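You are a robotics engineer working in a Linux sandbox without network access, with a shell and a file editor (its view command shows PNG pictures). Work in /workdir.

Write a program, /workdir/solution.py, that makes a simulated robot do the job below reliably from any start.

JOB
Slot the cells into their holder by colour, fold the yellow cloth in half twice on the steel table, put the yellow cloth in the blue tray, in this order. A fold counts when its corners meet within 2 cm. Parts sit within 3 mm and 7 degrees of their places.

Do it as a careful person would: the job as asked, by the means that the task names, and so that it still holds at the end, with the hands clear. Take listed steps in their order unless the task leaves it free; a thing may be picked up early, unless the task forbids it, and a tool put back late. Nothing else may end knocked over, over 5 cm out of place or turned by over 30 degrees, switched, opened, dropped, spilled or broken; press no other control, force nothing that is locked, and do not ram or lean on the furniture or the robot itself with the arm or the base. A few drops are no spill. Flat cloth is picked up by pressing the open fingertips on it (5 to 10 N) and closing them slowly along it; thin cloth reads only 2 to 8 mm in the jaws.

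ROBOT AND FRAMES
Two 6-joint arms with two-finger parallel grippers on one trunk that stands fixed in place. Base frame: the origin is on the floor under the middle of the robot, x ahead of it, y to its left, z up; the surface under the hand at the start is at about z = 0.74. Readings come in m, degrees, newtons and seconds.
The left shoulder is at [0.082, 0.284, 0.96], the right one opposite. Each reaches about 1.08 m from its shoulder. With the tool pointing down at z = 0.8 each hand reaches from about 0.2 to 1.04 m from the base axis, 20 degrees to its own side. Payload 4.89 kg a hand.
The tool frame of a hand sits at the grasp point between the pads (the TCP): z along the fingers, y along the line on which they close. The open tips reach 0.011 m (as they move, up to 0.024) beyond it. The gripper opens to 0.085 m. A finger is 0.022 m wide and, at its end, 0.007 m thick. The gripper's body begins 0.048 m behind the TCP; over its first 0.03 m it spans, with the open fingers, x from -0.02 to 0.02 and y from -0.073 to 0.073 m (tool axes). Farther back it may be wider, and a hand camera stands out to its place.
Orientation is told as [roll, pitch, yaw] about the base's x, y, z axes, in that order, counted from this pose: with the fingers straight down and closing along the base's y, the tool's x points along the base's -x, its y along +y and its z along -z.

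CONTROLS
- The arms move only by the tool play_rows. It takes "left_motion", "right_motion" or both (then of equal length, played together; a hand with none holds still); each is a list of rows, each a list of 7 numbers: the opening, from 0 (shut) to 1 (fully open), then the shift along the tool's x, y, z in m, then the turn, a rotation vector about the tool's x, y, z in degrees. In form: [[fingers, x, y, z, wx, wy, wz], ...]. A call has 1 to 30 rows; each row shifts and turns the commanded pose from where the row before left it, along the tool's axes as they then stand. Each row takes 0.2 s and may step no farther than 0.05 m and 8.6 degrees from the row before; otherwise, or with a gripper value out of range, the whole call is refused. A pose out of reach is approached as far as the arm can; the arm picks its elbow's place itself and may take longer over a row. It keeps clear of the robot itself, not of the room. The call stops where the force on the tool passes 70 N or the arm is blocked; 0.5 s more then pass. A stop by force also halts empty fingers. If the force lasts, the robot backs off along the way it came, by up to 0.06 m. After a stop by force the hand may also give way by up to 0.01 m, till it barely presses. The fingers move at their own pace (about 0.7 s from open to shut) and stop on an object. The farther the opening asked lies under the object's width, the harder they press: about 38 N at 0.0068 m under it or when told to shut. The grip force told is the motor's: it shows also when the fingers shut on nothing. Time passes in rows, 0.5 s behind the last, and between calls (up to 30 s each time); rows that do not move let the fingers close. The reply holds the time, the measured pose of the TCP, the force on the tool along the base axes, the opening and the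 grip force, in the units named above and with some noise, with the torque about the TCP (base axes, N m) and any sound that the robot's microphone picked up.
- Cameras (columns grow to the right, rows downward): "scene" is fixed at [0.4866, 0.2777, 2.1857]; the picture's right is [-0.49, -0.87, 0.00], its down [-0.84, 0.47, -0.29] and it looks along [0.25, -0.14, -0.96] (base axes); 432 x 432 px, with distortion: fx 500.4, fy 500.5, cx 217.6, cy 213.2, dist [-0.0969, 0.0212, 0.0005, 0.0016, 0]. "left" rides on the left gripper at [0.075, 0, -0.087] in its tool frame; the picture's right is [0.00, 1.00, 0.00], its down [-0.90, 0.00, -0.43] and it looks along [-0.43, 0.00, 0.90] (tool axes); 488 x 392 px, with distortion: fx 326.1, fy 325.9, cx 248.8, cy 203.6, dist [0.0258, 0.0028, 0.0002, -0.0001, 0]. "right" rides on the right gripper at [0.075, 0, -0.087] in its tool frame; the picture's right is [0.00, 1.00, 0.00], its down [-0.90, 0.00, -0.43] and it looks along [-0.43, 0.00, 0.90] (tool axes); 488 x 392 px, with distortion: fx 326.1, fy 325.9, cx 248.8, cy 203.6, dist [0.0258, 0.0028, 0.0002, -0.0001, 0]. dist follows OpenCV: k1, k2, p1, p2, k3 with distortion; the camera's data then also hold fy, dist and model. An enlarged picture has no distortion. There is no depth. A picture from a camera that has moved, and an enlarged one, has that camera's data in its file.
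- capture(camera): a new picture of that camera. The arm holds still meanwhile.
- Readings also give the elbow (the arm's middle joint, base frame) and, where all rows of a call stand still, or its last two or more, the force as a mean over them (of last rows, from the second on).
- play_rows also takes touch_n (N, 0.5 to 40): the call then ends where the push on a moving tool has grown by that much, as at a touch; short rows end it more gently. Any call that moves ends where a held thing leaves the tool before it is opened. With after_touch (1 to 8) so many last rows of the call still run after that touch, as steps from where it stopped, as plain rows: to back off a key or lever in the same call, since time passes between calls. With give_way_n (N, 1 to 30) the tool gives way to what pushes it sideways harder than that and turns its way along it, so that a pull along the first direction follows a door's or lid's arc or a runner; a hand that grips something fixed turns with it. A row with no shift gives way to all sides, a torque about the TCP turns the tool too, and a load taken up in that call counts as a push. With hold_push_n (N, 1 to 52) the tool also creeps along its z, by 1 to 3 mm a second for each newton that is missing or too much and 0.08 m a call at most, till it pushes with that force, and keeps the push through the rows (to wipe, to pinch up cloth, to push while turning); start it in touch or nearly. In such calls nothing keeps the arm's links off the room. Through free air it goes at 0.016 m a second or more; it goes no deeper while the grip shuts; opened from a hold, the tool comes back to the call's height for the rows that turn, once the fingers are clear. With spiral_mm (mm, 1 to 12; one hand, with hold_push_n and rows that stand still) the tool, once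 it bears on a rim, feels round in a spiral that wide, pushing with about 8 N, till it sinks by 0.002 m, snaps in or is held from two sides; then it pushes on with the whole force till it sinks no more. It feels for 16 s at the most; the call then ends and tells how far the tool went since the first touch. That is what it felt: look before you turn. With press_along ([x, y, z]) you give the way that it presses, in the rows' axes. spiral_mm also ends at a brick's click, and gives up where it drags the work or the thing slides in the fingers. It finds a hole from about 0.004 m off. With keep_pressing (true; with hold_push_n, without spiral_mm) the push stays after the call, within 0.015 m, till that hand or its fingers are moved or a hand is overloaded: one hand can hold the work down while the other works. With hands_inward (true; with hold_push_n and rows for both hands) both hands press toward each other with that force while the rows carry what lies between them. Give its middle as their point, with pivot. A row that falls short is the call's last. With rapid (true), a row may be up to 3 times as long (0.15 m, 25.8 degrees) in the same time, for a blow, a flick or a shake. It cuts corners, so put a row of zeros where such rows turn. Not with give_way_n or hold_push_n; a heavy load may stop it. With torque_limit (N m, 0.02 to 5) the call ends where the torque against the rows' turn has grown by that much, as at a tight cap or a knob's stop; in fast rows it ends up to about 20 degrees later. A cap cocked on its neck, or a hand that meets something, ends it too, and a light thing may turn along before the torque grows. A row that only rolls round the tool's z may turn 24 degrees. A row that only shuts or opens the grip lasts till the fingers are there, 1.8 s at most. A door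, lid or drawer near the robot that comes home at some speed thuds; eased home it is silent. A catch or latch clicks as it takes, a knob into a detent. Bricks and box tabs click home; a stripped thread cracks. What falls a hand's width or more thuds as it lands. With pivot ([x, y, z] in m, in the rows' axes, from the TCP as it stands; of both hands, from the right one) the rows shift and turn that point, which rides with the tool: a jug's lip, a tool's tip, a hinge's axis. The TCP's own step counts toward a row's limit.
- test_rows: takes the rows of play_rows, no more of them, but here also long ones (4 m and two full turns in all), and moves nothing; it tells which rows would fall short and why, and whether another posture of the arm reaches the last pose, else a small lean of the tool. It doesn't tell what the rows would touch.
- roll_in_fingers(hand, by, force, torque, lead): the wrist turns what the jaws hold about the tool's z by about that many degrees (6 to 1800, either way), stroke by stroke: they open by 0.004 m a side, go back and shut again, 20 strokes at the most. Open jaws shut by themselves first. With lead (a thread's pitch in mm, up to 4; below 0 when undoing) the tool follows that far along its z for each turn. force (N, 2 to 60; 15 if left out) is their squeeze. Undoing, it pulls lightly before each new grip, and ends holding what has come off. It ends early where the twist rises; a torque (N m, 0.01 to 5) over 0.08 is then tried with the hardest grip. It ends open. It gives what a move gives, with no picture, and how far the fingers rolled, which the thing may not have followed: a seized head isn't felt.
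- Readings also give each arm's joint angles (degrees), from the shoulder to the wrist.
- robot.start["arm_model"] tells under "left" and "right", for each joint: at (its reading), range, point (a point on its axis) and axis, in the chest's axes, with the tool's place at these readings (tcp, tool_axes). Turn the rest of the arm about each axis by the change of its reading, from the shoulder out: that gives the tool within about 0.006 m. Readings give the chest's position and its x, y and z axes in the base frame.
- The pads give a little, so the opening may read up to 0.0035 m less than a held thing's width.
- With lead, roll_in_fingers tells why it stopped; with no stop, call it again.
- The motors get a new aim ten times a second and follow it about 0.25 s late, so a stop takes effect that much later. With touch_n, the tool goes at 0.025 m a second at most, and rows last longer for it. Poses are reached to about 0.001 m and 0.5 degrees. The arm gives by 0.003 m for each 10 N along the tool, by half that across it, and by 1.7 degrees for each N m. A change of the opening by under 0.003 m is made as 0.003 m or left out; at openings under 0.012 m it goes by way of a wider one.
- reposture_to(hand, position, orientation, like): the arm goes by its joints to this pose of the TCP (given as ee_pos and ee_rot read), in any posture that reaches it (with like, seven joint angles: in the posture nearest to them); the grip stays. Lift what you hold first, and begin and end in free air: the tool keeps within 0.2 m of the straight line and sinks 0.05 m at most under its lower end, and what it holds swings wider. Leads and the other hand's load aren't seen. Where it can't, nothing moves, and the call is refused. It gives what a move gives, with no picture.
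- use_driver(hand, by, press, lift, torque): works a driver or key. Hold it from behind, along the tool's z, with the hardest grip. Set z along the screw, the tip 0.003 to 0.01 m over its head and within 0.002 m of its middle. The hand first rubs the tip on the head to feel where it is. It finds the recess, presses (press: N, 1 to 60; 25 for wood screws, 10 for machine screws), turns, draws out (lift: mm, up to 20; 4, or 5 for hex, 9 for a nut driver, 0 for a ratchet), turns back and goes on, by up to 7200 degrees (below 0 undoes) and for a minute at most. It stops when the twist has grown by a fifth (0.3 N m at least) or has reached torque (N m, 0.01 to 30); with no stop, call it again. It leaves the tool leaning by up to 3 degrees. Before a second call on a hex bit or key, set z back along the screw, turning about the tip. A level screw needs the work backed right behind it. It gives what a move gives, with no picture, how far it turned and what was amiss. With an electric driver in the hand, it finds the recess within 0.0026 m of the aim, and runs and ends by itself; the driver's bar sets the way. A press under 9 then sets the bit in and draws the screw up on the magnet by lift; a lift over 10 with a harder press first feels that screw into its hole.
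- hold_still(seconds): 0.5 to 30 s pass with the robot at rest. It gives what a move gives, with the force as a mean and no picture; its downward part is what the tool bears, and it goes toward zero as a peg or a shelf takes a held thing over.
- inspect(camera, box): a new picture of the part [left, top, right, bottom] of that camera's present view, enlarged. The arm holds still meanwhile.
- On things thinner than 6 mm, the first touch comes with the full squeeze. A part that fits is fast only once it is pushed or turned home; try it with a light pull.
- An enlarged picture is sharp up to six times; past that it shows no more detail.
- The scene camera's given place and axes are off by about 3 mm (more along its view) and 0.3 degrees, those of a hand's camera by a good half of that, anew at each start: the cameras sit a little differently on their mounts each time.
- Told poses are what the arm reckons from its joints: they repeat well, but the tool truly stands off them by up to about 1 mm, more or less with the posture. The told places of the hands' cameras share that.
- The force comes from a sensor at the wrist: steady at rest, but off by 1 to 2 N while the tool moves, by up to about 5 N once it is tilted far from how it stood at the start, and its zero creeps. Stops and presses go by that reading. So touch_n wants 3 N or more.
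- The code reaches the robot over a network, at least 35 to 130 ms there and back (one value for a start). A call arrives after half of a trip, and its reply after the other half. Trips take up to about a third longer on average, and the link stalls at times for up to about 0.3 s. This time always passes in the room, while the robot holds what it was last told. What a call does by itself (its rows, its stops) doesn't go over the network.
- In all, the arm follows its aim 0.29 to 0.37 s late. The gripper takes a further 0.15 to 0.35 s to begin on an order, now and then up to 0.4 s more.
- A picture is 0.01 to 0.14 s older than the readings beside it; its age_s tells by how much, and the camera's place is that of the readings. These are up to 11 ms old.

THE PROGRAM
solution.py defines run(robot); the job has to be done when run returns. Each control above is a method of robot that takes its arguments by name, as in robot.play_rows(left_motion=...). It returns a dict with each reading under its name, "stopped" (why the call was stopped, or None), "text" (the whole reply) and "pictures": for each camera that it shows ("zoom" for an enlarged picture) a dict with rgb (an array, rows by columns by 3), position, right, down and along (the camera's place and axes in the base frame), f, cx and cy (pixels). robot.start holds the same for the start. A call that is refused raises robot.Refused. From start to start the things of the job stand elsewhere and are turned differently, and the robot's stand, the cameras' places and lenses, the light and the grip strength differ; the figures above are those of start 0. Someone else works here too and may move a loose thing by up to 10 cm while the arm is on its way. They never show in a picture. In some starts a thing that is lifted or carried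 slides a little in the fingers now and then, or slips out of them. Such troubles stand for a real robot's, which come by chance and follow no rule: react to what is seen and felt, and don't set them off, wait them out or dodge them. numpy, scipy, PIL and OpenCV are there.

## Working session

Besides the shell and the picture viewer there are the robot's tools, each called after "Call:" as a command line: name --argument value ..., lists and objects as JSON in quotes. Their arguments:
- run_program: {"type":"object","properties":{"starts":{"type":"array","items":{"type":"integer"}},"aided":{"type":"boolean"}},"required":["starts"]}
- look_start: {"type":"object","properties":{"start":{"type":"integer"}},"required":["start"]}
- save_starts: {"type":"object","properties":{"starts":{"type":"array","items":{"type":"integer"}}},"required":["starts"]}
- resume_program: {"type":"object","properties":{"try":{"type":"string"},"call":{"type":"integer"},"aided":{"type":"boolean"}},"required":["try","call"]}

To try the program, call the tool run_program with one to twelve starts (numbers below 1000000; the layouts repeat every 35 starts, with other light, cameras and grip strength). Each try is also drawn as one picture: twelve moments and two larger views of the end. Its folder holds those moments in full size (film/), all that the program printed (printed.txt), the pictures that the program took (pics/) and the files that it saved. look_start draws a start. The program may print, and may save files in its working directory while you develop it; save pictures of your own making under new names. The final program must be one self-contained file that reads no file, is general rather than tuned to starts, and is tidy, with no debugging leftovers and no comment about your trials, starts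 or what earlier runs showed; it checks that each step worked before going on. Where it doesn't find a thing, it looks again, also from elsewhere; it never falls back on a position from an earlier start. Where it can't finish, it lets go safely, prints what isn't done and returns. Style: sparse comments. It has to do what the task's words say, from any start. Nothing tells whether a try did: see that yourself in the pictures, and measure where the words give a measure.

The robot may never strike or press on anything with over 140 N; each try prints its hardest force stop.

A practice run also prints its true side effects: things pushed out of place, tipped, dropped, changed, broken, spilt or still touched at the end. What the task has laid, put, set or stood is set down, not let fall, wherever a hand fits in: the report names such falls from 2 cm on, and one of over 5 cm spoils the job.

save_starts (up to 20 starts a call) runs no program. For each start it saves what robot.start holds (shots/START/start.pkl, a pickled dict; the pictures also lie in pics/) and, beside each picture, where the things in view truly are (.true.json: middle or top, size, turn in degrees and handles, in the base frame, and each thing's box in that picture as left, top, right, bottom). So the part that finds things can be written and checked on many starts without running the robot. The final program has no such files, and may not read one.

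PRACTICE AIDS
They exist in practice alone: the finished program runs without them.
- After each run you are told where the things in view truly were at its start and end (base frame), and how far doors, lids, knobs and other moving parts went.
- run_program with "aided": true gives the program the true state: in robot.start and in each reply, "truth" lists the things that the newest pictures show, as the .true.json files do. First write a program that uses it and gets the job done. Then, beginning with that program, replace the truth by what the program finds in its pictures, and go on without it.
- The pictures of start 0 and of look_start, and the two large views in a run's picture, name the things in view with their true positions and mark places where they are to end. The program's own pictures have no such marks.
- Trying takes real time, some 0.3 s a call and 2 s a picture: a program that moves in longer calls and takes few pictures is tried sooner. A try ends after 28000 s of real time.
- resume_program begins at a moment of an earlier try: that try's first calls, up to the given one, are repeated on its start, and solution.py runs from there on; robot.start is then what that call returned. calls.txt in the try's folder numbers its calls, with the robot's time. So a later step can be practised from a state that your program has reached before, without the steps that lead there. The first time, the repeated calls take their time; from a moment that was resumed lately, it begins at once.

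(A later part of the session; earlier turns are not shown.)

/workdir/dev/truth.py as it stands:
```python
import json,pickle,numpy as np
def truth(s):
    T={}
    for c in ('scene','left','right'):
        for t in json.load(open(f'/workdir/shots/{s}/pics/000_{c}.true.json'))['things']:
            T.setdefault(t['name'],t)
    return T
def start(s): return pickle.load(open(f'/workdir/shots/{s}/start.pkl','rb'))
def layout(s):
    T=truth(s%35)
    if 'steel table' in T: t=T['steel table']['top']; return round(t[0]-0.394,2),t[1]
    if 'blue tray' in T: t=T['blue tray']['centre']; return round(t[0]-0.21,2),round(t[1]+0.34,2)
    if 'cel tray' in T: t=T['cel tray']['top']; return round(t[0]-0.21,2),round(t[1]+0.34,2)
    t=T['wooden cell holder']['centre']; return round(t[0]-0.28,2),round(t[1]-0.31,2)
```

```bash
cd /workdir && cat src/b_sight.py
```

```text
# ---------------------------------------------------------------- fitting shapes to pictures

def contrast(view, ends, blur):
    """The step in tone across each of the segments; blur is in pixels."""
    image = cv2.GaussianBlur(view.tones, (0, 0), blur)
    px = view.project(ends).astype(np.float32)
    start, run = px[..., :1, :], px[..., 1:, :] - px[..., :1, :]
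    normal = run[..., ::-1] * np.float32([-blur, blur]) / (np.linalg.norm(run, axis=-1, keepdims=True) + 1e-6)
    spots = start + np.linspace(0.15, 0.85, 6, dtype=np.float32)[:, None] * run
    steps = read(image, spots + normal) - read(image, spots - normal)
    halves = steps[..., :3, :].mean(-2), steps[..., 3:, :].mean(-2)
    agreed = np.sqrt(np.maximum((halves[0] * halves[1]) @ np.float32([1, 0.5, 0.3]), 0))
    return agreed / (agreed + 0.06)


def search(score, start, spans, first=9, blur=0.0006, finest=0.00035):
    """The best parameters on grids that shrink along with the blur (m) handed to score."""
    best, spans, count = np.array(start, float), np.array(spans, float), np.broadcast_to(first, len(start))
    for _ in range(6):
        axes = [np.linspace(-s, s, n) if s else [0.0] for s, n in zip(spans, count)]
        trials = best + np.array(list(itertools.product(*axes)))
        values = score(trials, max(blur, finest))
        best = trials[np.argmax(values)]
        spans, count, blur = spans * 2.6 / (count - 1), np.full(len(best), 5), blur * 0.7
    return best, float(values.max())


def ring(length, width):
    """The sides of a level rectangle about the origin."""
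    corners = at(np.array([[-1, -1], [1, -1], [1, 1], [-1, 1]]) * [length / 2, width / 2], 0.0)
    return np.stack([corners, np.roll(corners, -1, 0)], 1)


def placed(shape, origins, rots):
    return np.einsum("nij,...j->n...i", rots, shape) + origins.reshape(len(rots), *[1] * (shape.ndim - 1), 3)


def fit_level(view, shape, xy, z, yaw, reach, swing, **options):
    """Fits segments that lie on a level plane; gives their place, turn and score."""
    scale = view.scale(at(xy, z))

    def score(trials, blur):
        ends = placed(shape, at(trials[:, :2], z), turn("z", trials[:, 2:]))
        return (contrast(view, ends, max(0.8, blur * scale)) * view.shows(ends).all(-1)).mean(-1)

    best, value = search(score, [*xy[:2], yaw], [reach, reach, swing], **options)
    return best[:2], best[2], value


def is_cloth(t):
    return (t[..., 2] > 0.6) & (np.abs(t[..., 1] - 0.14 * t[..., 2]) < 0.16)


def is_wood(t):
    return (np.abs(t[..., 2] - 0.65) < 0.33) & (np.abs(t[..., 1] - 0.5 * t[..., 2]) < 0.11)


def is_blue(t):
    return (t[..., 2] < -0.3) & (t[..., 1] < -0.1)


def disc(radius):
    size = 2 * int(round(radius)) + 1
    return cv2.getStructuringElement(cv2.MORPH_ELLIPSE, (size, size))


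def vote(views, grid, z, test):
    """Where most of the views that show a spot of the plane pass the test there."""
    tally = 0
    for view in views:
        tones, shown = grid.picture(view, z)
        tally = tally + shown * (2 * test(tones) - 1)
    return tally > 0


def outlines(mask, grid, closing=0.004, opening=0.003):
    """The outlines of the mask's patches in the base frame, the largest first."""
    mask = cv2.morphologyEx(mask.astype(np.uint8), cv2.MORPH_CLOSE, disc(closing / grid.step))
    mask = cv2.morphologyEx(mask, cv2.MORPH_OPEN, disc(opening / grid.step))
    found = cv2.findContours(mask, cv2.RETR_EXTERNAL, cv2.CHAIN_APPROX_NONE)[0]
    return [grid.place(c[:, 0, ::-1]).astype(np.float32) for c in sorted(found, key=cv2.contourArea, reverse=True)]


def bounds(outline):
    """The middle of the smallest rectangle round the points, its sizes along x and y, and its turn."""
    middle, size, angle = cv2.minAreaRect(np.float32(outline))
    yaw = wrap(angle, 90)
    return np.array(middle), np.array(size if round((angle - yaw) / 90) % 2 == 0 else size[::-1]), yaw


# ---------------------------------------------------------------- the table and what stands on it

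ROOM = Grid((0.35, -0.85), (1.25, 0.85), 0.002)
HOLDER = np.array([0.096, 0.208, 0.026])
HOLES = at([(x, 0.0403 * k) for x in (0.0265, -0.0157) for k in (2, 1, 0, -1, -2)], 0.0)
TAGS = HOLES - [0.0142, 0, 0]
SLOTS = np.concatenate([ring(0.0138, 0.0138)[None] + HOLES[:, None, None],
                        ring(0.010, 0.022)[None] + TAGS[:, None, None]], 1)


def find_edge(views, top, limit):
    """The x of the table's front edge, which lies nearer than the limit."""
    total = count = 0
    for view in views:
        tones, shown = ROOM.picture(view, top)
        shown = ndimage.binary_erosion(shown, iterations=4)
        total = total + shown * np.clip(ndimage.gaussian_filter1d(tones[..., 0], 1.5, 0, order=1), -0.03, 0.03)
        count = count + shown
    x = ROOM.xy[:, 0, 0]
    return float(x[np.argmax(np.abs((total / np.maximum(count, 1)).sum(1)) * (x < limit))])


def find_tray(views, top):
    for outline in outlines(vote(views, ROOM, top + 0.02, is_blue), ROOM, opening=0.012):
        middle, size, yaw = bounds(outline)
        if size.min() > 0.18 and size.max() < 0.3:
            return middle, yaw
    return None


def find_holder(views, top):
    """Wooden patches of the holder's size, the nearest first."""
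    found = [bounds(o) for o in outlines(vote(views, ROOM, top + HOLDER[2], is_wood), ROOM, 0.012, 0.012)]
    found = [(middle + heading(yaw) * (size[0] - HOLDER[0]) / 2, yaw)
             for middle, size, yaw in found if np.abs(size - HOLDER[:2]).max() < 0.04]
    return sorted(found, key=lambda f: f[0][0])


def table_tone(view, point):
    """The tone of the bare table round the point."""
    around = at(Grid(point[:2] - 0.07, point[:2] + 0.07, 0.004).xy, point[2])
    tones = view.sample(around)[view.shows(around)]
    grey = tones[np.abs(tones[:, 1:]).max(1) < 0.2]
    return np.median(grey, 0) if len(grey) else np.array([4.5, 0.0, 0.0])


# ---------------------------------------------------------------- cells

# A cell's frame sits in the middle of its cap's top; the label faces -x.
CELL, CAP, TALL = 0.0122, 0.0113, 0.048
SIDES = at([heading(180 + 90 * k) for k in range(4)], 0.0).round()


def box(upper, lower):
    """The edges of a stretch of the cell, and the normals of the two faces at each."""
    edges, normals = [], []
    for side, after in zip(SIDES, np.roll(SIDES, -1, 0)):
        a, b = (side - after) * CELL / 2, (side + after) * CELL / 2
        edges += [(a - upper * UP, b - upper * UP), (b - upper * UP, b - lower * UP), (a - lower * UP, b - lower * UP)]
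        normals += [(side, UP), (side, after), (side, -UP)]
    return np.array(edges), np.array(normals)


CAP_BOX, GLASS_BOX = box(0, CAP), box(CAP, TALL)
LABEL = ring(0.0052, 0.0111) @ turn("y", 90) + [-0.0063, 0, -0.0171]


def box_score(view, shape, origins, rots, blur):
    ends, normals = placed(shape[0], origins, rots), placed(shape[1], 0 * origins, rots)
    sight = view.origin - ends[:, :, :1]
    facing = (normals * sight).sum(-1).max(-1) / np.linalg.norm(sight[:, :, 0], axis=-1)
    weight = np.clip(facing * 8, 0, 1) * view.shows(ends).all(-1)
    steps = contrast(view, ends, max(0.7, blur * view.scale(origins[0])))
    return (steps * weight).sum(-1) / np.maximum(weight.sum(-1), 5)


def cap_tone(view, origin, rot):
    spots = at(list(itertools.product((-0.0025, 0, 0.0025), repeat=2)), 0.0)
    return np.median(view.sample(origin + spots @ rot.T), 0)


def unlike(a, b):
    return float(np.linalg.norm((np.asarray(a) - b) * [0.6, 1, 0.7]))


def fit_cap(views, origin, yaw, reach, swing, **options):
    """Fits a cap whose top is level and at the origin's height."""
    def score(trials, blur):
        origins, rots = at(trials[:, :2], origin[2]), turn("z", trials[:, 2:])
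        return np.mean([box_score(v, CAP_BOX, origins, rots, blur) for v in views], 0)

    best, value = search(score, [*origin[:2], yaw], [reach, reach, swing], **options)
    return at(best, origin[2]), best[2], value


def cap_spots(views, grid, z):
    """Places on the plane where the views agree on a square of a cap's size, the clearest first."""
    half, span = CELL / 2 / grid.step, np.arange(-8, 9.0)
    total, count = 0, 0
    for view in views:
        tones, shown = grid.picture(view, z)
        shown = ndimage.binary_erosion(shown, iterations=6)
        answers = []
        for yaw in range(0, 90, 15):
            sides = []
            for normal in map(heading, yaw + 90 * np.arange(4)):
                out = span[:, None] * normal[0] + span * normal[1] - half
                along = span[:, None] * normal[1] - span * normal[0]
                kernel = out * np.exp(-out ** 2 / 1.2 - (along / (0.75 * half)) ** 4)
                kernel = np.where(kernel > 0, kernel / kernel[kernel > 0].sum(), kernel / -kernel[kernel < 0].sum())
                step = cv2.filter2D(tones, -1, kernel.astype(np.float32))
                sides.append(np.log1p(np.sqrt(step ** 2 @ np.float32([1, 0.5, 0.3])) / 0.03))
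            answers.append(shown * (np.mean(sides, 0) + np.min(sides, 0)) / 2)
        total, count = total + np.array(answers), count + shown
    total = total / (count + 0.4)
    best = total.max(0)
    peaks = np.argwhere((best == ndimage.maximum_filter(best, int(3 * half))) & (best > 0.9))
    return [(at(grid.place(p), z), 15.0 * total[:, p[0], p[1]].argmax(), best[tuple(p)])
            for p in sorted(peaks, key=lambda p: -best[tuple(p)])]


def lettering(view, origin, rot):
    """For each side of the cell, how much dark print shows where a label would be; nan if unseen."""
    marks = np.full(4, np.nan)
    u, z = np.meshgrid(np.linspace(-0.005, 0.005, 50), np.linspace(-0.0143, -0.0198, 28))
    for k, side in enumerate(SIDES):
        points = origin + (side * CELL / 2 + u[..., None] * np.cross(UP, side) + z[..., None] * UP) @ rot.T
        if rot @ side @ unit(view.origin - points[14, 25]) > 0.22 and view.shows(points).all():
            patch = cv2.GaussianBlur(view.sample(points)[..., 0], (0, 0), 0.8)
            marks[k] = cv2.morphologyEx(patch, cv2.MORPH_BLACKHAT, np.ones((1, 11), np.uint8))[4:-4].mean()
    return marks


def body_side(view, origin, yaw):
    """For a lying cell, how well its glass fits in each of the four ways that it may point."""
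    rots = turn("z", yaw + 90 * np.arange(4)[:, None]) @ turn("y", -90)
    return box_score(view, GLASS_BOX, origin - CELL / 2 * UP + CAP / 2 * rots[:, :, 2], rots, 0.0004)


def between_fingers(view, position, rot):
    """How far along the tool's y the picture shows the middle of the jaws."""
    y = np.arange(-200, 201) * 0.0001
    face = np.array([[(0.011, v, z) for v in y] for z in np.linspace(0.005, 0.012, 10)])
    slope = ndimage.gaussian_filter1d(view.sample(position + face @ rot.T)[..., 0].mean(0), 2, order=1)
    middles, out = np.arange(170, 231), np.arange(72, 140)
    return y[middles[np.argmin([slope[m + out] @ slope[m - out] for m in middles])]]


def fit_label(view, origin, rot, way, reach):
    """How far along the way the held cell's label shows from where it should be."""
    shape = np.concatenate([LABEL, CAP_BOX[0][[0, 2]]]) @ rot.T

    def score(trials, blur):
        return contrast(view, shape + (origin + trials * way)[:, None, None], blur * view.scale(origin)).mean(-1)

    best, value = search(score, [0.0], [reach], first=61, blur=0.0002, finest=0.00015)
    return best[0], value
```

```bash
cd /workdir && cat src/c_bench.py src/e_outline.py
```

```text
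# ---------------------------------------------------------------- the workplace

# Points round the gripper and its camera, in the tool frame.
HULL = np.array(list(itertools.product([0.1], (-0.03, 0.03), (-0.11, -0.065)))
                + list(itertools.product((-0.03, 0.03), (-0.073, 0.073), [-0.05]))
                + list(itertools.product((-0.06, 0.06), (-0.06, 0.06), [-0.2])))


class Bench:
    """Knows where the table, the holder and the tray are."""

    def __init__(self, arms):
        self.arms, self.top = arms, 0.74
        self.edge = self.tray = self.holder = self.tags = None

    def explore(self):
        views = []
        for shift in ((0, 0, 0), (0.05, -0.1, 0.05), (-0.1, 0.1, 0.08)):
            views += self.overview(np.array(shift))
            self.tray = find_tray(views, self.top)
            if self.tray and find_holder(views, self.top):
                break
        else:
            raise Trouble("the tray or the holder is not in sight")
        self.edge = find_edge(views, self.top, self.tray[0][0] - 0.13)
        self.feel_top([self.edge + 0.035, self.tray[0][1]])
        self.edge = find_edge(views, self.top, self.tray[0][0] - 0.13)
        self.study_holder(views)
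        note("bench", self.top, self.edge, self.tray, self.holder)  #dbg

    def overview(self, shift=(0, 0, 0)):
        views = []
        for x, y in ((0.56, 0.2), (0.68, -0.02), (0.62, -0.24)):
            self.arms.move({h: (np.add([x, y + 0.3 * SIDE[h], self.top + 0.38], shift), downward(0, -5), OPEN)
                            for h in HANDS})
            views += [self.arms.look(h) for h in HANDS]
        return views

    def parked(self, hand):
        return np.array([0.5, 0.52 * SIDE[hand], self.top + 0.3]), downward()

    def feel_top(self, xy):
        arms = self.arms
        arms.move({"right": (at(xy, self.top + 0.12), downward(), 0.0)}, {"right": (at(xy, self.top + 0.05), None)})
        if not arms.move({"right": (at(xy, self.top), None)}, step=0.003, touch_n=4):
            raise Trouble("the table is not where it seemed")
        self.top = arms.pose("right")[0][2] - tip_length(0)
        arms.move({"right": (at(xy, self.top + 0.15), None)}, {"right": (*self.parked("right"), OPEN)})

    def feel_edge(self, y):
        arms, z = self.arms, self.top + 0.012
        arms.move({"right": ([self.edge - 0.035, y, z + 0.1], downward(), 0.0)}, {"right": ([self.edge - 0.035, y, z + 0.025], None)})
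        early = arms.move({"right": ([self.edge - 0.03, y, z], None)}, step=0.005, touch_n=5)
        if early or not arms.move({"right": ([self.edge + 0.01, y, z], None)}, step=0.004, touch_n=4):
            raise Trouble("the table's edge is not where it seemed")
        self.edge = arms.pose("right")[0][0] + 0.011
        note("edge", self.edge)  #dbg
        arms.move({"right": ([self.edge - 0.03, y, z], None)}, {"right": ([self.edge - 0.03, y, z + 0.15], None)})

    def study_holder(self, views):
        """Reads the places of the holes and the colours of their tags from close by."""
        z = self.top + HOLDER[2]
        for xy, yaw in find_holder(views, self.top):
            view = self.view_of("left", at(xy, z), 0.24, -5)
            xy, yaw, score = fit_level(view, SLOTS.reshape(-1, 2, 3), xy, z, yaw, 0.014, 6, first=(21, 21, 7), blur=0.001)
            note("holder", xy, yaw, score)  #dbg
            if score > 0.5:
                self.holder = at(xy, z), yaw
                if self.tags is None:
                    table = table_tone(view, at(xy - [0.05, 0], self.top))
                    self.tags = [cap_tone(view, p, np.eye(3)) - table for p in at(xy, z) + TAGS @ turn("z", yaw).T]
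                return
        raise Trouble("the holder's holes cannot be made out")

    def hole(self, slot):
        return self.holder[0] + turn("z", self.holder[1]) @ HOLES[slot]

    def on_holder(self, point, margin=0.0):
        return (np.abs((point - self.holder[0]) @ turn("z", self.holder[1]))[:2] < HOLDER[:2] / 2 + margin).all()

    def allows(self, hand, position, rot):
        """Whether the pose is in reach and clear of the sloping leaflet behind the holder."""
        hull = position + HULL @ rot.T
        limit = self.holder[0][0] + 0.06 + 0.33 * (hull[:, 2] - self.top)
        return self.arms.reaches(hand, position, rot) and (hull[:, 0] < limit).all()

    def view_of(self, hand, point, distance, lean, yaw=0.0):
        pose = self.arms.viewpoint(hand, point, distance, yaw, lean)
        if pose is None:
            raise Trouble("no place to look from")
        self.arms.move({hand: (*pose, OPEN)})
        return self.arms.look(hand)


# ---------------------------------------------------------------- the cloth's outline

SIZE = 0.315


class Outline:
    """The cloth's rim as points a millimetre apart, counter-clockwise."""

    def __init__(self, points):
        if cv2.contourArea(points, True) < 0:
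            points = points[::-1]
        points = ndimage.gaussian_filter1d(points.astype(float), 1.2, 0, mode="wrap")
        points = np.vstack([points, points[:1]])
        run = np.r_[0, np.cumsum(np.linalg.norm(np.diff(points, axis=0), axis=1))]
        self.points = np.stack([np.interp(np.arange(0, run[-1], 0.001), run, axis) for axis in points.T], 1)
        self.area = cv2.contourArea(np.float32(self.points))
        self.middle, self.size, self.yaw = bounds(self.points)

    def __getitem__(self, index):
        return self.points[np.asarray(index) % len(self.points)]

    def stretch(self, start, end):
        return self[np.arange(start, start + (end - start) % len(self.points) + 1)]

    def farthest(self, direction):
        return int(np.argmax(self.points @ direction))

    def bend(self, near, far):
        """At each point, the angle between the rim's runs before and after it."""
        i = np.arange(len(self.points))
        before, after = self[i - near] - self[i - far], self[i + far] - self[i + near]
        return wrap(np.degrees(np.arctan2(*after.T[::-1]) - np.arctan2(*before.T[::-1])))

    def corners(self):
        """Sharp square tips, each with a mark from 0 to 1 for how like a corner it is."""
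        close, wide = self.bend(2, 9), self.bend(4, 34)
        sharp = self.bend(0, 8) + self.bend(0, 24)
        tips = np.flatnonzero((sharp == ndimage.maximum_filter1d(sharp, 35, mode="wrap")) & (sharp > 75))
        marks = np.exp(-((wide - 95) / 36) ** 2) * (0.35 + 0.65 * np.exp(-((close - 88) / 32) ** 2))
        return [(i, marks[i]) for i in tips]

    def hems(self):
        """Pairs of tips that could end one edge of the cloth, the likeliest first."""
        pairs = []
        for (a, first), (b, second) in itertools.permutations(self.corners(), 2):
            rim = self.stretch(a, b)
            length, chord = len(rim) / 1000, np.linalg.norm(rim[-1] - rim[0])
            if chord > 0.13 and length < 1.15 * SIZE:
                hollow = cv2.contourArea(cv2.convexHull(np.float32(rim))) - cv2.contourArea(np.float32(rim))
                fit = np.exp(-((length - 0.95 * SIZE) / 0.09) ** 2 - hollow / length / 0.008)
                handy = 1 + 0.5 * (rim[0] - rim[-1])[1] / chord
                pairs.append(((first + 0.05) * (second + 0.05) * fit * handy, a, b))
        return sorted(pairs, reverse=True)

    def side(self, start, end, trim=0.15):
        """The line through the rim between two points: a point on it, its direction and its worst wave."""
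        rim = self.stretch(start, end)
        rim = rim[int(trim * len(rim)):int((1 - trim) * len(rim)) + 1]
        way = np.linalg.svd(rim - rim.mean(0), full_matrices=False)[2][0]
        way = way * np.sign(way @ (rim[-1] - rim[0]))
        return rim.mean(0), way, np.abs((rim - rim.mean(0)) @ across(way)).max()

    def is_oblong(self, short, long):
        """Whether it is a clean rectangle of about these sizes."""
        excess = np.sort(self.size) - [short, long]
        return bool((excess > -0.014).all() and (excess < 0.016).all() and self.area > 0.88 * self.size.prod())

    def halfway(self):
        """If the nearer half lies flat: the middles of the side edges, and the way away from the robot."""
        ends = [self.farthest(heading(self.yaw + 180 - 45 * SIDE[h])) for h in HANDS]
        length = np.linalg.norm(self[ends[0]] - self[ends[1]])
        half = int(500 * SIZE)
        lines = self.side(*ends, 0.05), self.side(ends[0] - half, ends[0]), self.side(ends[1], ends[1] + half)
        ahead = across(lines[0][1])
        square = all(abs(line[1] @ lines[0][1]) < 0.12 for line in lines[1:])
        note("  halfway", length, [round(l[2], 4) for l in lines], [round(l[1] @ lines[0][1], 3) for l in lines[1:]], self.area / SIZE ** 2)  #dbg
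        if abs(length - SIZE) > 0.015 or not square or max(line[2] for line in lines) > 0.006 or self.area < 0.72 * SIZE ** 2:
            return None
        starts = [self[end] + ahead * ((lines[0][0] - self[end]) @ ahead) / 2 for end in ends]
        middles = [p + way * (SIZE / 2 + (start - p) @ ahead) / (way @ ahead) for (p, way, _), start in zip(lines[1:], starts)]
        return dict(zip(HANDS, middles)), ahead
```

```bash
cd /workdir && cat src/f_cloth.py src/z_run.py dev/dbg.py dev/clothonly.py dev/data.py
```

```text
# ---------------------------------------------------------------- folding the cloth

PINCH = 0.042
OVERHANG = 0.025
INSET = 0.02


class Cloth:
    """Hand places are given from the table's edge (x) and its top (z)."""

    def __init__(self, arms, bench):
        self.arms, self.bench = arms, bench
        self.middle = None
        self.stack = None

    def lane(self, half):
        """The y nearest the robot's middle where this half width fits between the tray and the holder."""
        low, high = self.bench.tray[0][1] + 0.113 + half, self.bench.holder[0][1] - HOLDER[1] / 2 - half
        return float(np.clip(0, low, high)) if low < high else (low + high) / 2

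    def fold_and_stow(self):
        self.find()
        self.bench.feel_edge(self.bench.tray[0][1] + 0.1)
        for _ in range(16):
            try:
                outline = self.look()
                if outline.is_oblong(SIZE / 2, SIZE / 2) and self.stack is not None:
                    if self.stow(outline):
                        return
                elif outline.is_oblong(SIZE / 2, SIZE):
                    self.second_fold(outline)
                elif outline.halfway():
                    self.first_fold(outline)
                else:
                    self.spread(outline)
            except Trouble as trouble:
                print("Trying the cloth again:", trouble)
                note("TROUBLE", trouble)  #dbg
                self.let_go()
        raise Trouble("the cloth is not folded and in the tray")

    def find(self):
        bench = self.bench
        for shift in ((0, -0.1, 0), (-0.1, 0, 0.08)):
            views = bench.overview(shift)
            bench.tray = find_tray(views, bench.top) or bench.tray
            found = outlines(vote(views, ROOM, bench.top, is_cloth), ROOM, opening=0.012)
            if found:
                self.middle = bounds(found[0])[0]
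                return
        raise Trouble("the cloth is not in sight")

    def seen_in(self, view, middle, reach, rise=0.002):
        grid = Grid(middle - reach, middle + reach, 0.001)
        found = outlines(vote([view], grid, self.bench.top + rise, is_cloth), grid, 0.002, 0.002)
        return Outline(found[0]) if found and cv2.contourArea(found[0]) > 0.001 else None

    def look(self, distance=0.45):
        bench = self.bench
        self.arms.move({"left": (*bench.parked("left"), OPEN)})
        for _ in range(4):
            view = bench.view_of("right", at(self.middle + [0.02, 0], bench.top), distance, -10)
            outline = self.seen_in(view, self.middle, 0.3)
            if outline is None:
                self.find()
                continue
            aimed, self.middle = self.middle, outline.middle
            note("look", outline.middle - [bench.edge, 0], outline.size, outline.yaw, outline.area / outline.size.prod(), true_corners(self))  #dbg
            if np.linalg.norm(aimed - outline.middle) < 0.05:
                return outline
        raise Trouble("the cloth is not in sight")

    def holding(self):
        return [h for h in HANDS if self.arms.opening[h] == 0 and self.arms.width(h) > 0.0006]

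    def require(self, *hands):
        note("  widths", [self.arms.width(h) for h in hands])  #dbg
        if not set(hands) <= set(self.holding()):
            raise Trouble("it is not in the fingers")

    def pair(self, x, y, z, half, rots, yaw=0.0, opening=None):
        """Both hands side by side, their fingertips about the given middle."""
        middle, aside = np.array([self.bench.edge + x, y, self.bench.top + z]), at(heading(yaw + 90), 0.0) * half
        more = () if opening is None else (opening,)
        return {h: by_tips(middle + SIDE[h] * aside, turn("z", yaw) @ rots[h]) + more for h in HANDS}

    def pinch(self, outline, spots):
        """Each spot is a place and a hand's yaw."""
        arms, top = self.arms, self.bench.top

        def over(z):
            return {h: (*by_tips(at(xy, top + z), downward(yaw)), PINCH) for h, (xy, yaw) in spots.items()}

        if not all(arms.reaches(h, *pose[:2], spare=0.003) for h, pose in over(0).items()):
            raise Trouble("it is out of reach")
        arms.move(over(0.14), over(0.075))
        hand, (xy, _) = next(iter(spots.items()))
        near = Grid(xy - 0.02, xy + 0.02, 0.002).xy.reshape(-1, 2)
        expected = [cv2.pointPolygonTest(np.float32(outline.points), tuple(p), False) > 0 for p in near]
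        agreed = np.mean(is_cloth(arms.look(hand).sample(at(near, top + 0.002))) == expected)
        note("  agreed", agreed)  #dbg
        if agreed < 0.7:
            raise Trouble("it has moved")
        arms.move(over(0.015))
        arms.move(over(0.002), step=0.005, touch_n=6)
        rows = [[f * PINCH / OPEN] + [0.0] * 6 for f in (1, *np.linspace(1, 0, 8), 0, 0)]
        arms.call("play_rows", **{h + "_motion": rows for h in spots}, hold_push_n=7)
        arms.opening.update({h: 0.0 for h in spots})
        self.require(*spots)
        return over

    def spread(self, outline):
        """Takes two neighbouring corners, pulls their edge taut and draws the cloth over the table's edge."""
        arms, bench, y = self.arms, self.bench, self.lane(0.175)
        self.stack = None
        for mark, a, b in outline.hems():
            rim = outline.stretch(a, b)
            inward = [unit(unit(outline[i - 25] - outline[i]) + unit(outline[i + 25] - outline[i]) * 1.0) for i in (a, b)]
            points = [rim[0] + 0.024 * inward[0], rim[-1] + 0.024 * inward[1]]
            points.sort(key=lambda p: -p[1])
            yaw = bearing(points[0] - points[1]) - 90
            if abs(yaw) < 65 and min(p[0] for p in points) > bench.edge + 0.02:
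                break
        else:
            raise Trouble("no two corners lie free")
        note("spread", mark, points, yaw)  #dbg
        self.pinch(outline, {h: (p, yaw) for h, p in zip(HANDS, points)})
        level, leaning = dict.fromkeys(HANDS, downward()), dict.fromkeys(HANDS, downward(0, 25))
        half = min(0.115, np.linalg.norm(points[0] - points[1]) / 2 + 0.01)
        arms.move({**{h: (arms.pose(h)[0] + 0.085 * UP, None) for h in HANDS}, "step": 0.025},
                  self.pair(0.06, y, 0.335, half, level), step=0.035)
        self.require(*HANDS)
        half = self.stretch()
        arms.move(self.pair(-0.05, y, 0.34, half, level), self.pair(-0.05, y, 0.18, half, level),
                  {**self.pair(0.13, y, 0.085, half, leaning), "step": 0.03},
                  {**self.pair(0.3, y, 0.015, half, leaning), "step": 0.03})
        self.require(*HANDS)
        arms.move({**{h: (None, None, 0.034) for h in HANDS}, "rows": 3}, self.pair(0.3, y, 0.12, half, leaning),
                  self.pair(0.2, y, 0.25, 0.2, level))
        self.middle = np.array([bench.edge + 0.16, y])

    def stretch(self):
        """Parts the hands till the edge between them is taut; gives half their distance."""
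        arms = self.arms
        for _ in range(24):
            pull = (arms.force("right") - arms.force("left"))[1] / 2
            half = (arms.pose("left")[0] - arms.pose("right")[0])[1] / 2
            if pull > 2.0 or half > SIZE / 2 - 0.005:
                break
            gain = 0.006 if pull < 0.7 else 0.002
            arms.move({h: (arms.pose(h)[0] + [0, SIDE[h] * gain, 0], None) for h in HANDS})
        note("  stretch", 2 * half, pull)  #dbg
        return half

    def first_fold(self, outline):
        """Lifts it by the middles of two sides, so that it hangs double, and lays it down again."""
        arms, y = self.arms, self.lane(0.175)
        middles, ahead = outline.halfway()
        self.stack = None
        spots = {h: (middles[h] - SIDE[h] * 0.016 * across(ahead), bearing(ahead) - 90 * SIDE[h]) for h in HANDS}
        note("first", spots)  #dbg
        over = self.pinch(outline, spots)
        rots, half = {h: downward(-90 * SIDE[h]) for h in HANDS}, SIZE / 2 - 0.012

        def lifted(z, step):
            return {**{h: pose[:2] for h, pose in over(z).items()}, "step": step}

        arms.move(lifted(0.035, 0.015), lifted(0.185, 0.03), self.pair(-0.03, y, 0.19, half, rots), step=0.035)
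        self.require(*HANDS)
        arms.move(*[self.pair(x, y, z, half, rots) for x, z in ((-0.03, 0.1), (0.09, 0.04), (0.18, 0.008))], step=0.025)
        self.require(*HANDS)
        arms.move({**{h: (None, None, 0.021) for h in HANDS}, "rows": 3},
                  {**self.pair(0.18, y, 0.11, half, rots), "step": 0.03}, self.pair(0.15, y, 0.25, 0.2, rots))
        self.middle = np.array([self.bench.edge + 0.1, y])

    def slide(self, start, yaw, end, angle, rise=0.0):
        """Presses the open fingertips on the folded cloth and moves it bodily."""
        arms, z = self.arms, self.bench.top + rise
        note("slide", start, yaw, end, angle)  #dbg
        arms.move({"right": (at(start, z + 0.07), downward(yaw), OPEN)}, {"right": (at(start, z + 0.017), None), "step": 0.02})
        arms.move({"right": (None, None), "rows": 3}, hold_push_n=4)
        arms.move({"right": (at(end, arms.pose("right")[0][2]), downward(yaw + angle * 1.02))}, step=0.015, swing=5, hold_push_n=4)
        arms.move({"right": (at(end, z + 0.07), None)}, step=0.03)
        self.middle = np.array(end)

    def scoop(self, spots, yaws):
        """Brings a finger under the overhanging cloth at each y and shuts the other one on it."""
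        arms, bench = self.arms, self.bench

        def under(x, z, width, opening):
            way = {}
            for h, y in spots.items():
                rot = yaws[h]
                tip = np.array([bench.edge - 0.003 + x, y, bench.top + z]) + rot[:, 1] * np.sign(rot[2, 1]) * width / 2
                way[h] = (*by_tips(tip, rot, width), opening)
            return way

        arms.move({h: ([bench.edge - 0.04, y + 0.09 * SIDE[h] * (len(spots) - 1), bench.top + 0.21], downward(-90 * SIDE[h]), 0.05)
                   for h, y in spots.items()})
        arms.move(under(-0.05, 0.04, 0.05, 0.05), under(-0.035, -0.03, 0.05, 0.05),
                  {**under(0.001, -0.03, 0.05, 0.05), "step": 0.02}, {**under(0, 0.002, 0.05, 0.05), "step": 0.01})
        widths = np.linspace(0.05, 0, 8)
        arms.move(*[under(0, 0.002, max(a, 0.003), b) for a, b in zip(widths, [*widths[1:], 0])], rest=2)
        self.require(*spots)

    def second_fold(self, outline):
        """Turns the strip till one end overhangs, clamps that end and lays it back on the other."""
        arms, bench, y = self.arms, self.bench, max(self.lane(0.095), self.lane(0.185))
        goal = np.array([bench.edge - OVERHANG + SIZE / 2, y])
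        for tries in range(4):
            yaw = outline.yaw if outline.size[1] > outline.size[0] else outline.yaw + 90
            along = heading(yaw - 90)
            middle = outline.middle + along * (outline.size.max() - SIZE) / 2 * (along[0] > 0.9)
            if abs(middle[0] - goal[0]) < 0.003 and abs(middle[1] - y) < 0.02 and abs(yaw - 90) < 1.6:
                break
            if tries == 3:
                raise Trouble("it does not slide into place")
            self.slide(middle, yaw, goal, 90 - yaw)
            outline = self.look()
            if not outline.is_oblong(SIZE / 2, SIZE):
                raise Trouble("the first fold has come apart")
        half = outline.size.min() / 2 - INSET
        near = middle - along * SIZE / 2
        depth = bench.edge - 0.003 - (near - half * across(along))[0]
        y = near[1]

        def both(x, z, dip, y=y, **more):
            return self.pair(x, y, z, half, {h: forward(h, dip, toe=15) for h in HANDS}, **more)

        note("second", depth, y, half)  #dbg
        self.scoop({h: y + SIDE[h] * half for h in HANDS}, {h: forward(h, 26, toe=15) for h in HANDS})
        arms.move(both(0.01, 0.06, 45), both(0.04, 0.2, 70), both(0.01, 0.31, 90), both(-0.04, 0.31, 90), step=0.03)
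        self.require(*HANDS)
        arms.move(both(-0.04, 0.2, 90), both(0.11, 0.13, 80), both(0.305, 0.05, 60), step=0.025)
        arms.move(both(0.21, 0.09, 60), both(0.1, 0.055, 70), step=0.02, rest=1)
        self.require(*HANDS)
        for z in (0.035, 0.018):
            corners = {h: self.lower_corner(h, np.array([bench.edge + 0.04, y + SIDE[h] * SIZE / 4])) for h in HANDS}
            yaw = bearing(corners["left"] - corners["right"]) - 90
            x, y = corners["right"] + (depth + 0.012) * heading(yaw) + (half + INSET) * heading(yaw + 90) - [bench.edge, 0]
            note("  corners", {h: c - [bench.edge, 0] for h, c in corners.items()}, yaw, x, y, true_corners(self))  #dbg
            if abs(yaw) > 25 or abs(np.linalg.norm(corners["left"] - corners["right"]) - SIZE / 2) > 0.02:
                raise Trouble("its lower half does not lie flat")
            arms.move(both(x + (z - 0.018), z, 70, y, yaw=yaw), step=0.012, rest=1)
        arms.move(*[both(x, z, 70, y, yaw=yaw, opening=w) for w in (0.017, 0.034, 0.051, 0.068)], rest=2)
        arms.move({**both(x - 0.005, 0.06, 70, y, yaw=yaw), "step": 0.02},
                  {h: ([bench.edge, y + SIDE[h] * 0.18, bench.top + 0.21], downward(-90 * SIDE[h]), OPEN) for h in HANDS})
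        self.stack = corners["right"]
        self.middle = self.stack + SIZE / 4 * (heading(yaw) + heading(yaw + 90))

    def lower_corner(self, hand, expected):
        outline = self.seen_in(self.arms.look(hand, fingers=False), expected, 0.09)
        if outline is None:
            raise Trouble("its lower half is not in sight")
        return outline[outline.farthest(heading(180 - 45 * SIDE[hand]))]

    def stow(self, outline):
        """Clamps the four corners at the table's edge and lays the cloth along the tray's diagonal."""
        arms, bench, y = self.arms, self.bench, self.lane(0.125)
        reach = SIZE / 4 * np.sqrt(2)
        if np.abs(outline.middle - bench.tray[0]).max() < 0.11:
            return self.settle(outline)
        for tries in range(4):
            toward = bearing(self.stack - outline.middle)
            toward += wrap(outline.yaw + 45 - toward, 90)
            middle = outline[outline.farthest(-heading(toward))] + (reach - 0.001) * heading(toward)
            goal = np.array([bench.edge - 0.032 + reach, y])
            self.stack = middle + reach * heading(toward)
            if abs(middle[0] - goal[0]) < 0.004 and abs(wrap(toward - 180)) < 4:
                break
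            if tries == 3:
                raise Trouble("it does not slide into place")
            self.slide(middle, outline.yaw, goal, wrap(180 - toward))
            self.stack = goal - [reach, 0]
            outline = self.look(0.36)
        y = self.stack[1]

        def one(point, dip, yaw=0.0, *opening):
            poses = (by_tips(point, forward("right", d, yaw)) for d in range(dip, 25, -5))
            pose = next((p for p in poses if arms.reaches("right", *p)), None)
            if pose is None:
                raise Trouble("the tray is out of reach")
            return {"right": pose + opening}

        self.scoop({"right": y}, {"right": forward("right", 26)})
        arms.move(*[one([bench.edge + x, y, bench.top + z], dip) for x, z, dip in ((0.01, 0.06, 45), (0.04, 0.17, 70), (0.06, 0.24, 90))],
                  step=0.025)
        arms.move(one(at(bench.tray[0], bench.top + 0.25), 90, 45 + bench.tray[1]), step=0.03, rest=1)
        self.require("right")
        tray = find_tray([arms.look("right", fingers=False)], bench.top)
        note("  tray", bench.tray, tray)  #dbg
        middle, yaw = bench.tray = tray or bench.tray

        def along(s, z, dip, *opening):
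            return one(at(middle + s * heading(yaw + 45), bench.top + 0.004 + z), dip, yaw + 45, *opening)

        arms.move(along(0.1, 0.24, 90), along(0.095, 0.185, 90), step=0.03)
        arms.move(along(0.05, 0.135, 80), along(-0.01, 0.07, 70), along(-0.06, 0.016, 70), step=0.015)
        arms.move(*[along(-0.06, 0.016, 70, w) for w in (0.017, 0.034, 0.051, 0.064)], rest=2)
        arms.move({**along(-0.06, 0.066, 70), "step": 0.015}, {"right": (at(middle - [0.08, 0], bench.top + 0.22), downward(), OPEN)})
        self.middle = middle
        return False

    def settle(self, outline):
        """Whether the cloth lies clear of the tray's rim; if not, slides it to the middle."""
        middle, yaw = self.bench.tray
        note("settle", np.abs((outline.points - middle) @ turn("z", yaw)[:2, :2]).max())  #dbg
        if np.abs((outline.points - middle) @ turn("z", yaw)[:2, :2]).max() < 0.106:
            return True
        self.slide(outline.middle, outline.yaw, middle, wrap(yaw - outline.yaw, 90), 0.006)
        return False

    def let_go(self):
        """Lays down on the table whatever the hands still hold and takes them away."""
        arms, bench, held = self.arms, self.bench, self.holding()
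        for h in HANDS:
            position = arms.pose(h)[0]
            if h not in held:
                back = 0.03 * (position[0] < bench.edge)
                arms.move({h: (position - [back, 0, 0], None, max(PINCH, arms.opening[h]))},
                          {h: (at(position - [back, 0, 0], max(position[2], bench.top + 0.15)), None)}, {h: bench.parked(h)})
        if held:
            shift = self.lane(0.175) - np.mean([arms.pose(h)[0][1] for h in held])
            height = 0.45 if len(held) == 1 else 0.35
            now = {h: arms.pose(h)[0] for h in held}
            rots = {h: downward() if len(held) == 1 else arms.pose(h)[1] for h in held}
            arms.move({h: (at(now[h], bench.top + height), None) for h in held},
                      *[{h: ([bench.edge + x, now[h][1] + shift, bench.top + z], rots[h]) for h in held}
                        for x, z in ((0.03, height), (0.22, 0.05))], step=0.03)
            arms.move({**{h: (None, None, PINCH) for h in held}, "rows": 3},
                      {h: (arms.pose(h)[0] + 0.15 * UP, None) for h in held}, {h: bench.parked(h) for h in held})
            self.middle = np.array([bench.edge + 0.12, self.lane(0.175)])


def run(robot):
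    arms = Arms(robot)
    bench = Bench(arms)
    bench.explore()
    Cells(arms, bench).slot_all()
    Cloth(arms, bench).fold_and_stow()


import time
np.set_printoptions(precision=4, suppress=True, linewidth=250, legacy="1.25")
CALLS = [0, 0.0]
_call = Arms.call
def _counted(self, name, **args):
    reply = _call(self, name, **args)
    CALLS[0] += 1; CALLS[1] = reply.get("time", CALLS[1])
    return reply
Arms.call = _counted
def note(*a):
    with open("log.txt", "a") as f:
        print(f"[{CALLS[0]} {CALLS[1]:.0f}]", *[round(float(x), 4) if isinstance(x, float) else x for x in a], file=f)
def true_corners(c):
    for t in c.arms.state.get("truth") or []:
        if t["name"] == "yellow cloth":
            return "TRUE " + str(((np.array(t["own_corners"]) - [c.bench.edge, 0, 0.74]) * 1000).round().astype(int).tolist()).replace(" ", "")
    return ""

def run(robot):
    arms = Arms(robot)
    bench = Bench(arms)
    bench.explore()
    Cloth(arms, bench).fold_and_stow()
import sys,pickle,json,glob,os,cv2,numpy as np
sys.path.insert(0,'/workdir/dev')
from mont import mont
from truth import truth,start,layout
def source(*names):
    return "\n".join(open(f).read() for f in sorted(glob.glob('/workdir/src/*.py')) if not names or os.path.basename(f)[0] in names)
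exec(source())
np.set_printoptions(precision=4,suppress=True,linewidth=200)
def load(run):
    shots,T=pickle.load(open(f'/workdir/runs/{run}/shots.pkl','rb')); out={}
    for k,d in shots.items():
        v=View.__new__(View); v.__dict__.update(d); v.rgb=v.rgb.astype(np.float32); v.tones=np.log(v.rgb+6)@TONES; out[k]=v
    return out,T
def pic(path):
    j=json.load(open(path[:-4]+'.json')); j['rgb']=cv2.imread(path)[...,::-1]
    v=View(j,fingers='zoom' not in path and 'scene' not in path); v.rgb=j['rgb'].astype(np.float32); return v
def pics(run): return {os.path.basename(f)[:-4]:pic(f) for f in sorted(glob.glob(f'/workdir/runs/{run}/pics/*.png'))}
def bgr(x): return np.ascontiguousarray(np.clip(x,0,255).astype(np.uint8)[...,::-1])

def untone(t): return bgr(np.exp(np.nan_to_num(t)@np.linalg.inv(TONES))-6)
def draw(im,v,ends,col=(0,255,0),k=1):
    for a,b in v.project(ends).reshape(-1,2,2): cv2.line(im,tuple(np.round((a*k+(k-1)/2)*16).astype(int)),tuple(np.round((b*k+(k-1)/2)*16).astype(int)),col,1,cv2.LINE_AA,4)
    return im
def note(*a): print(*a)
```

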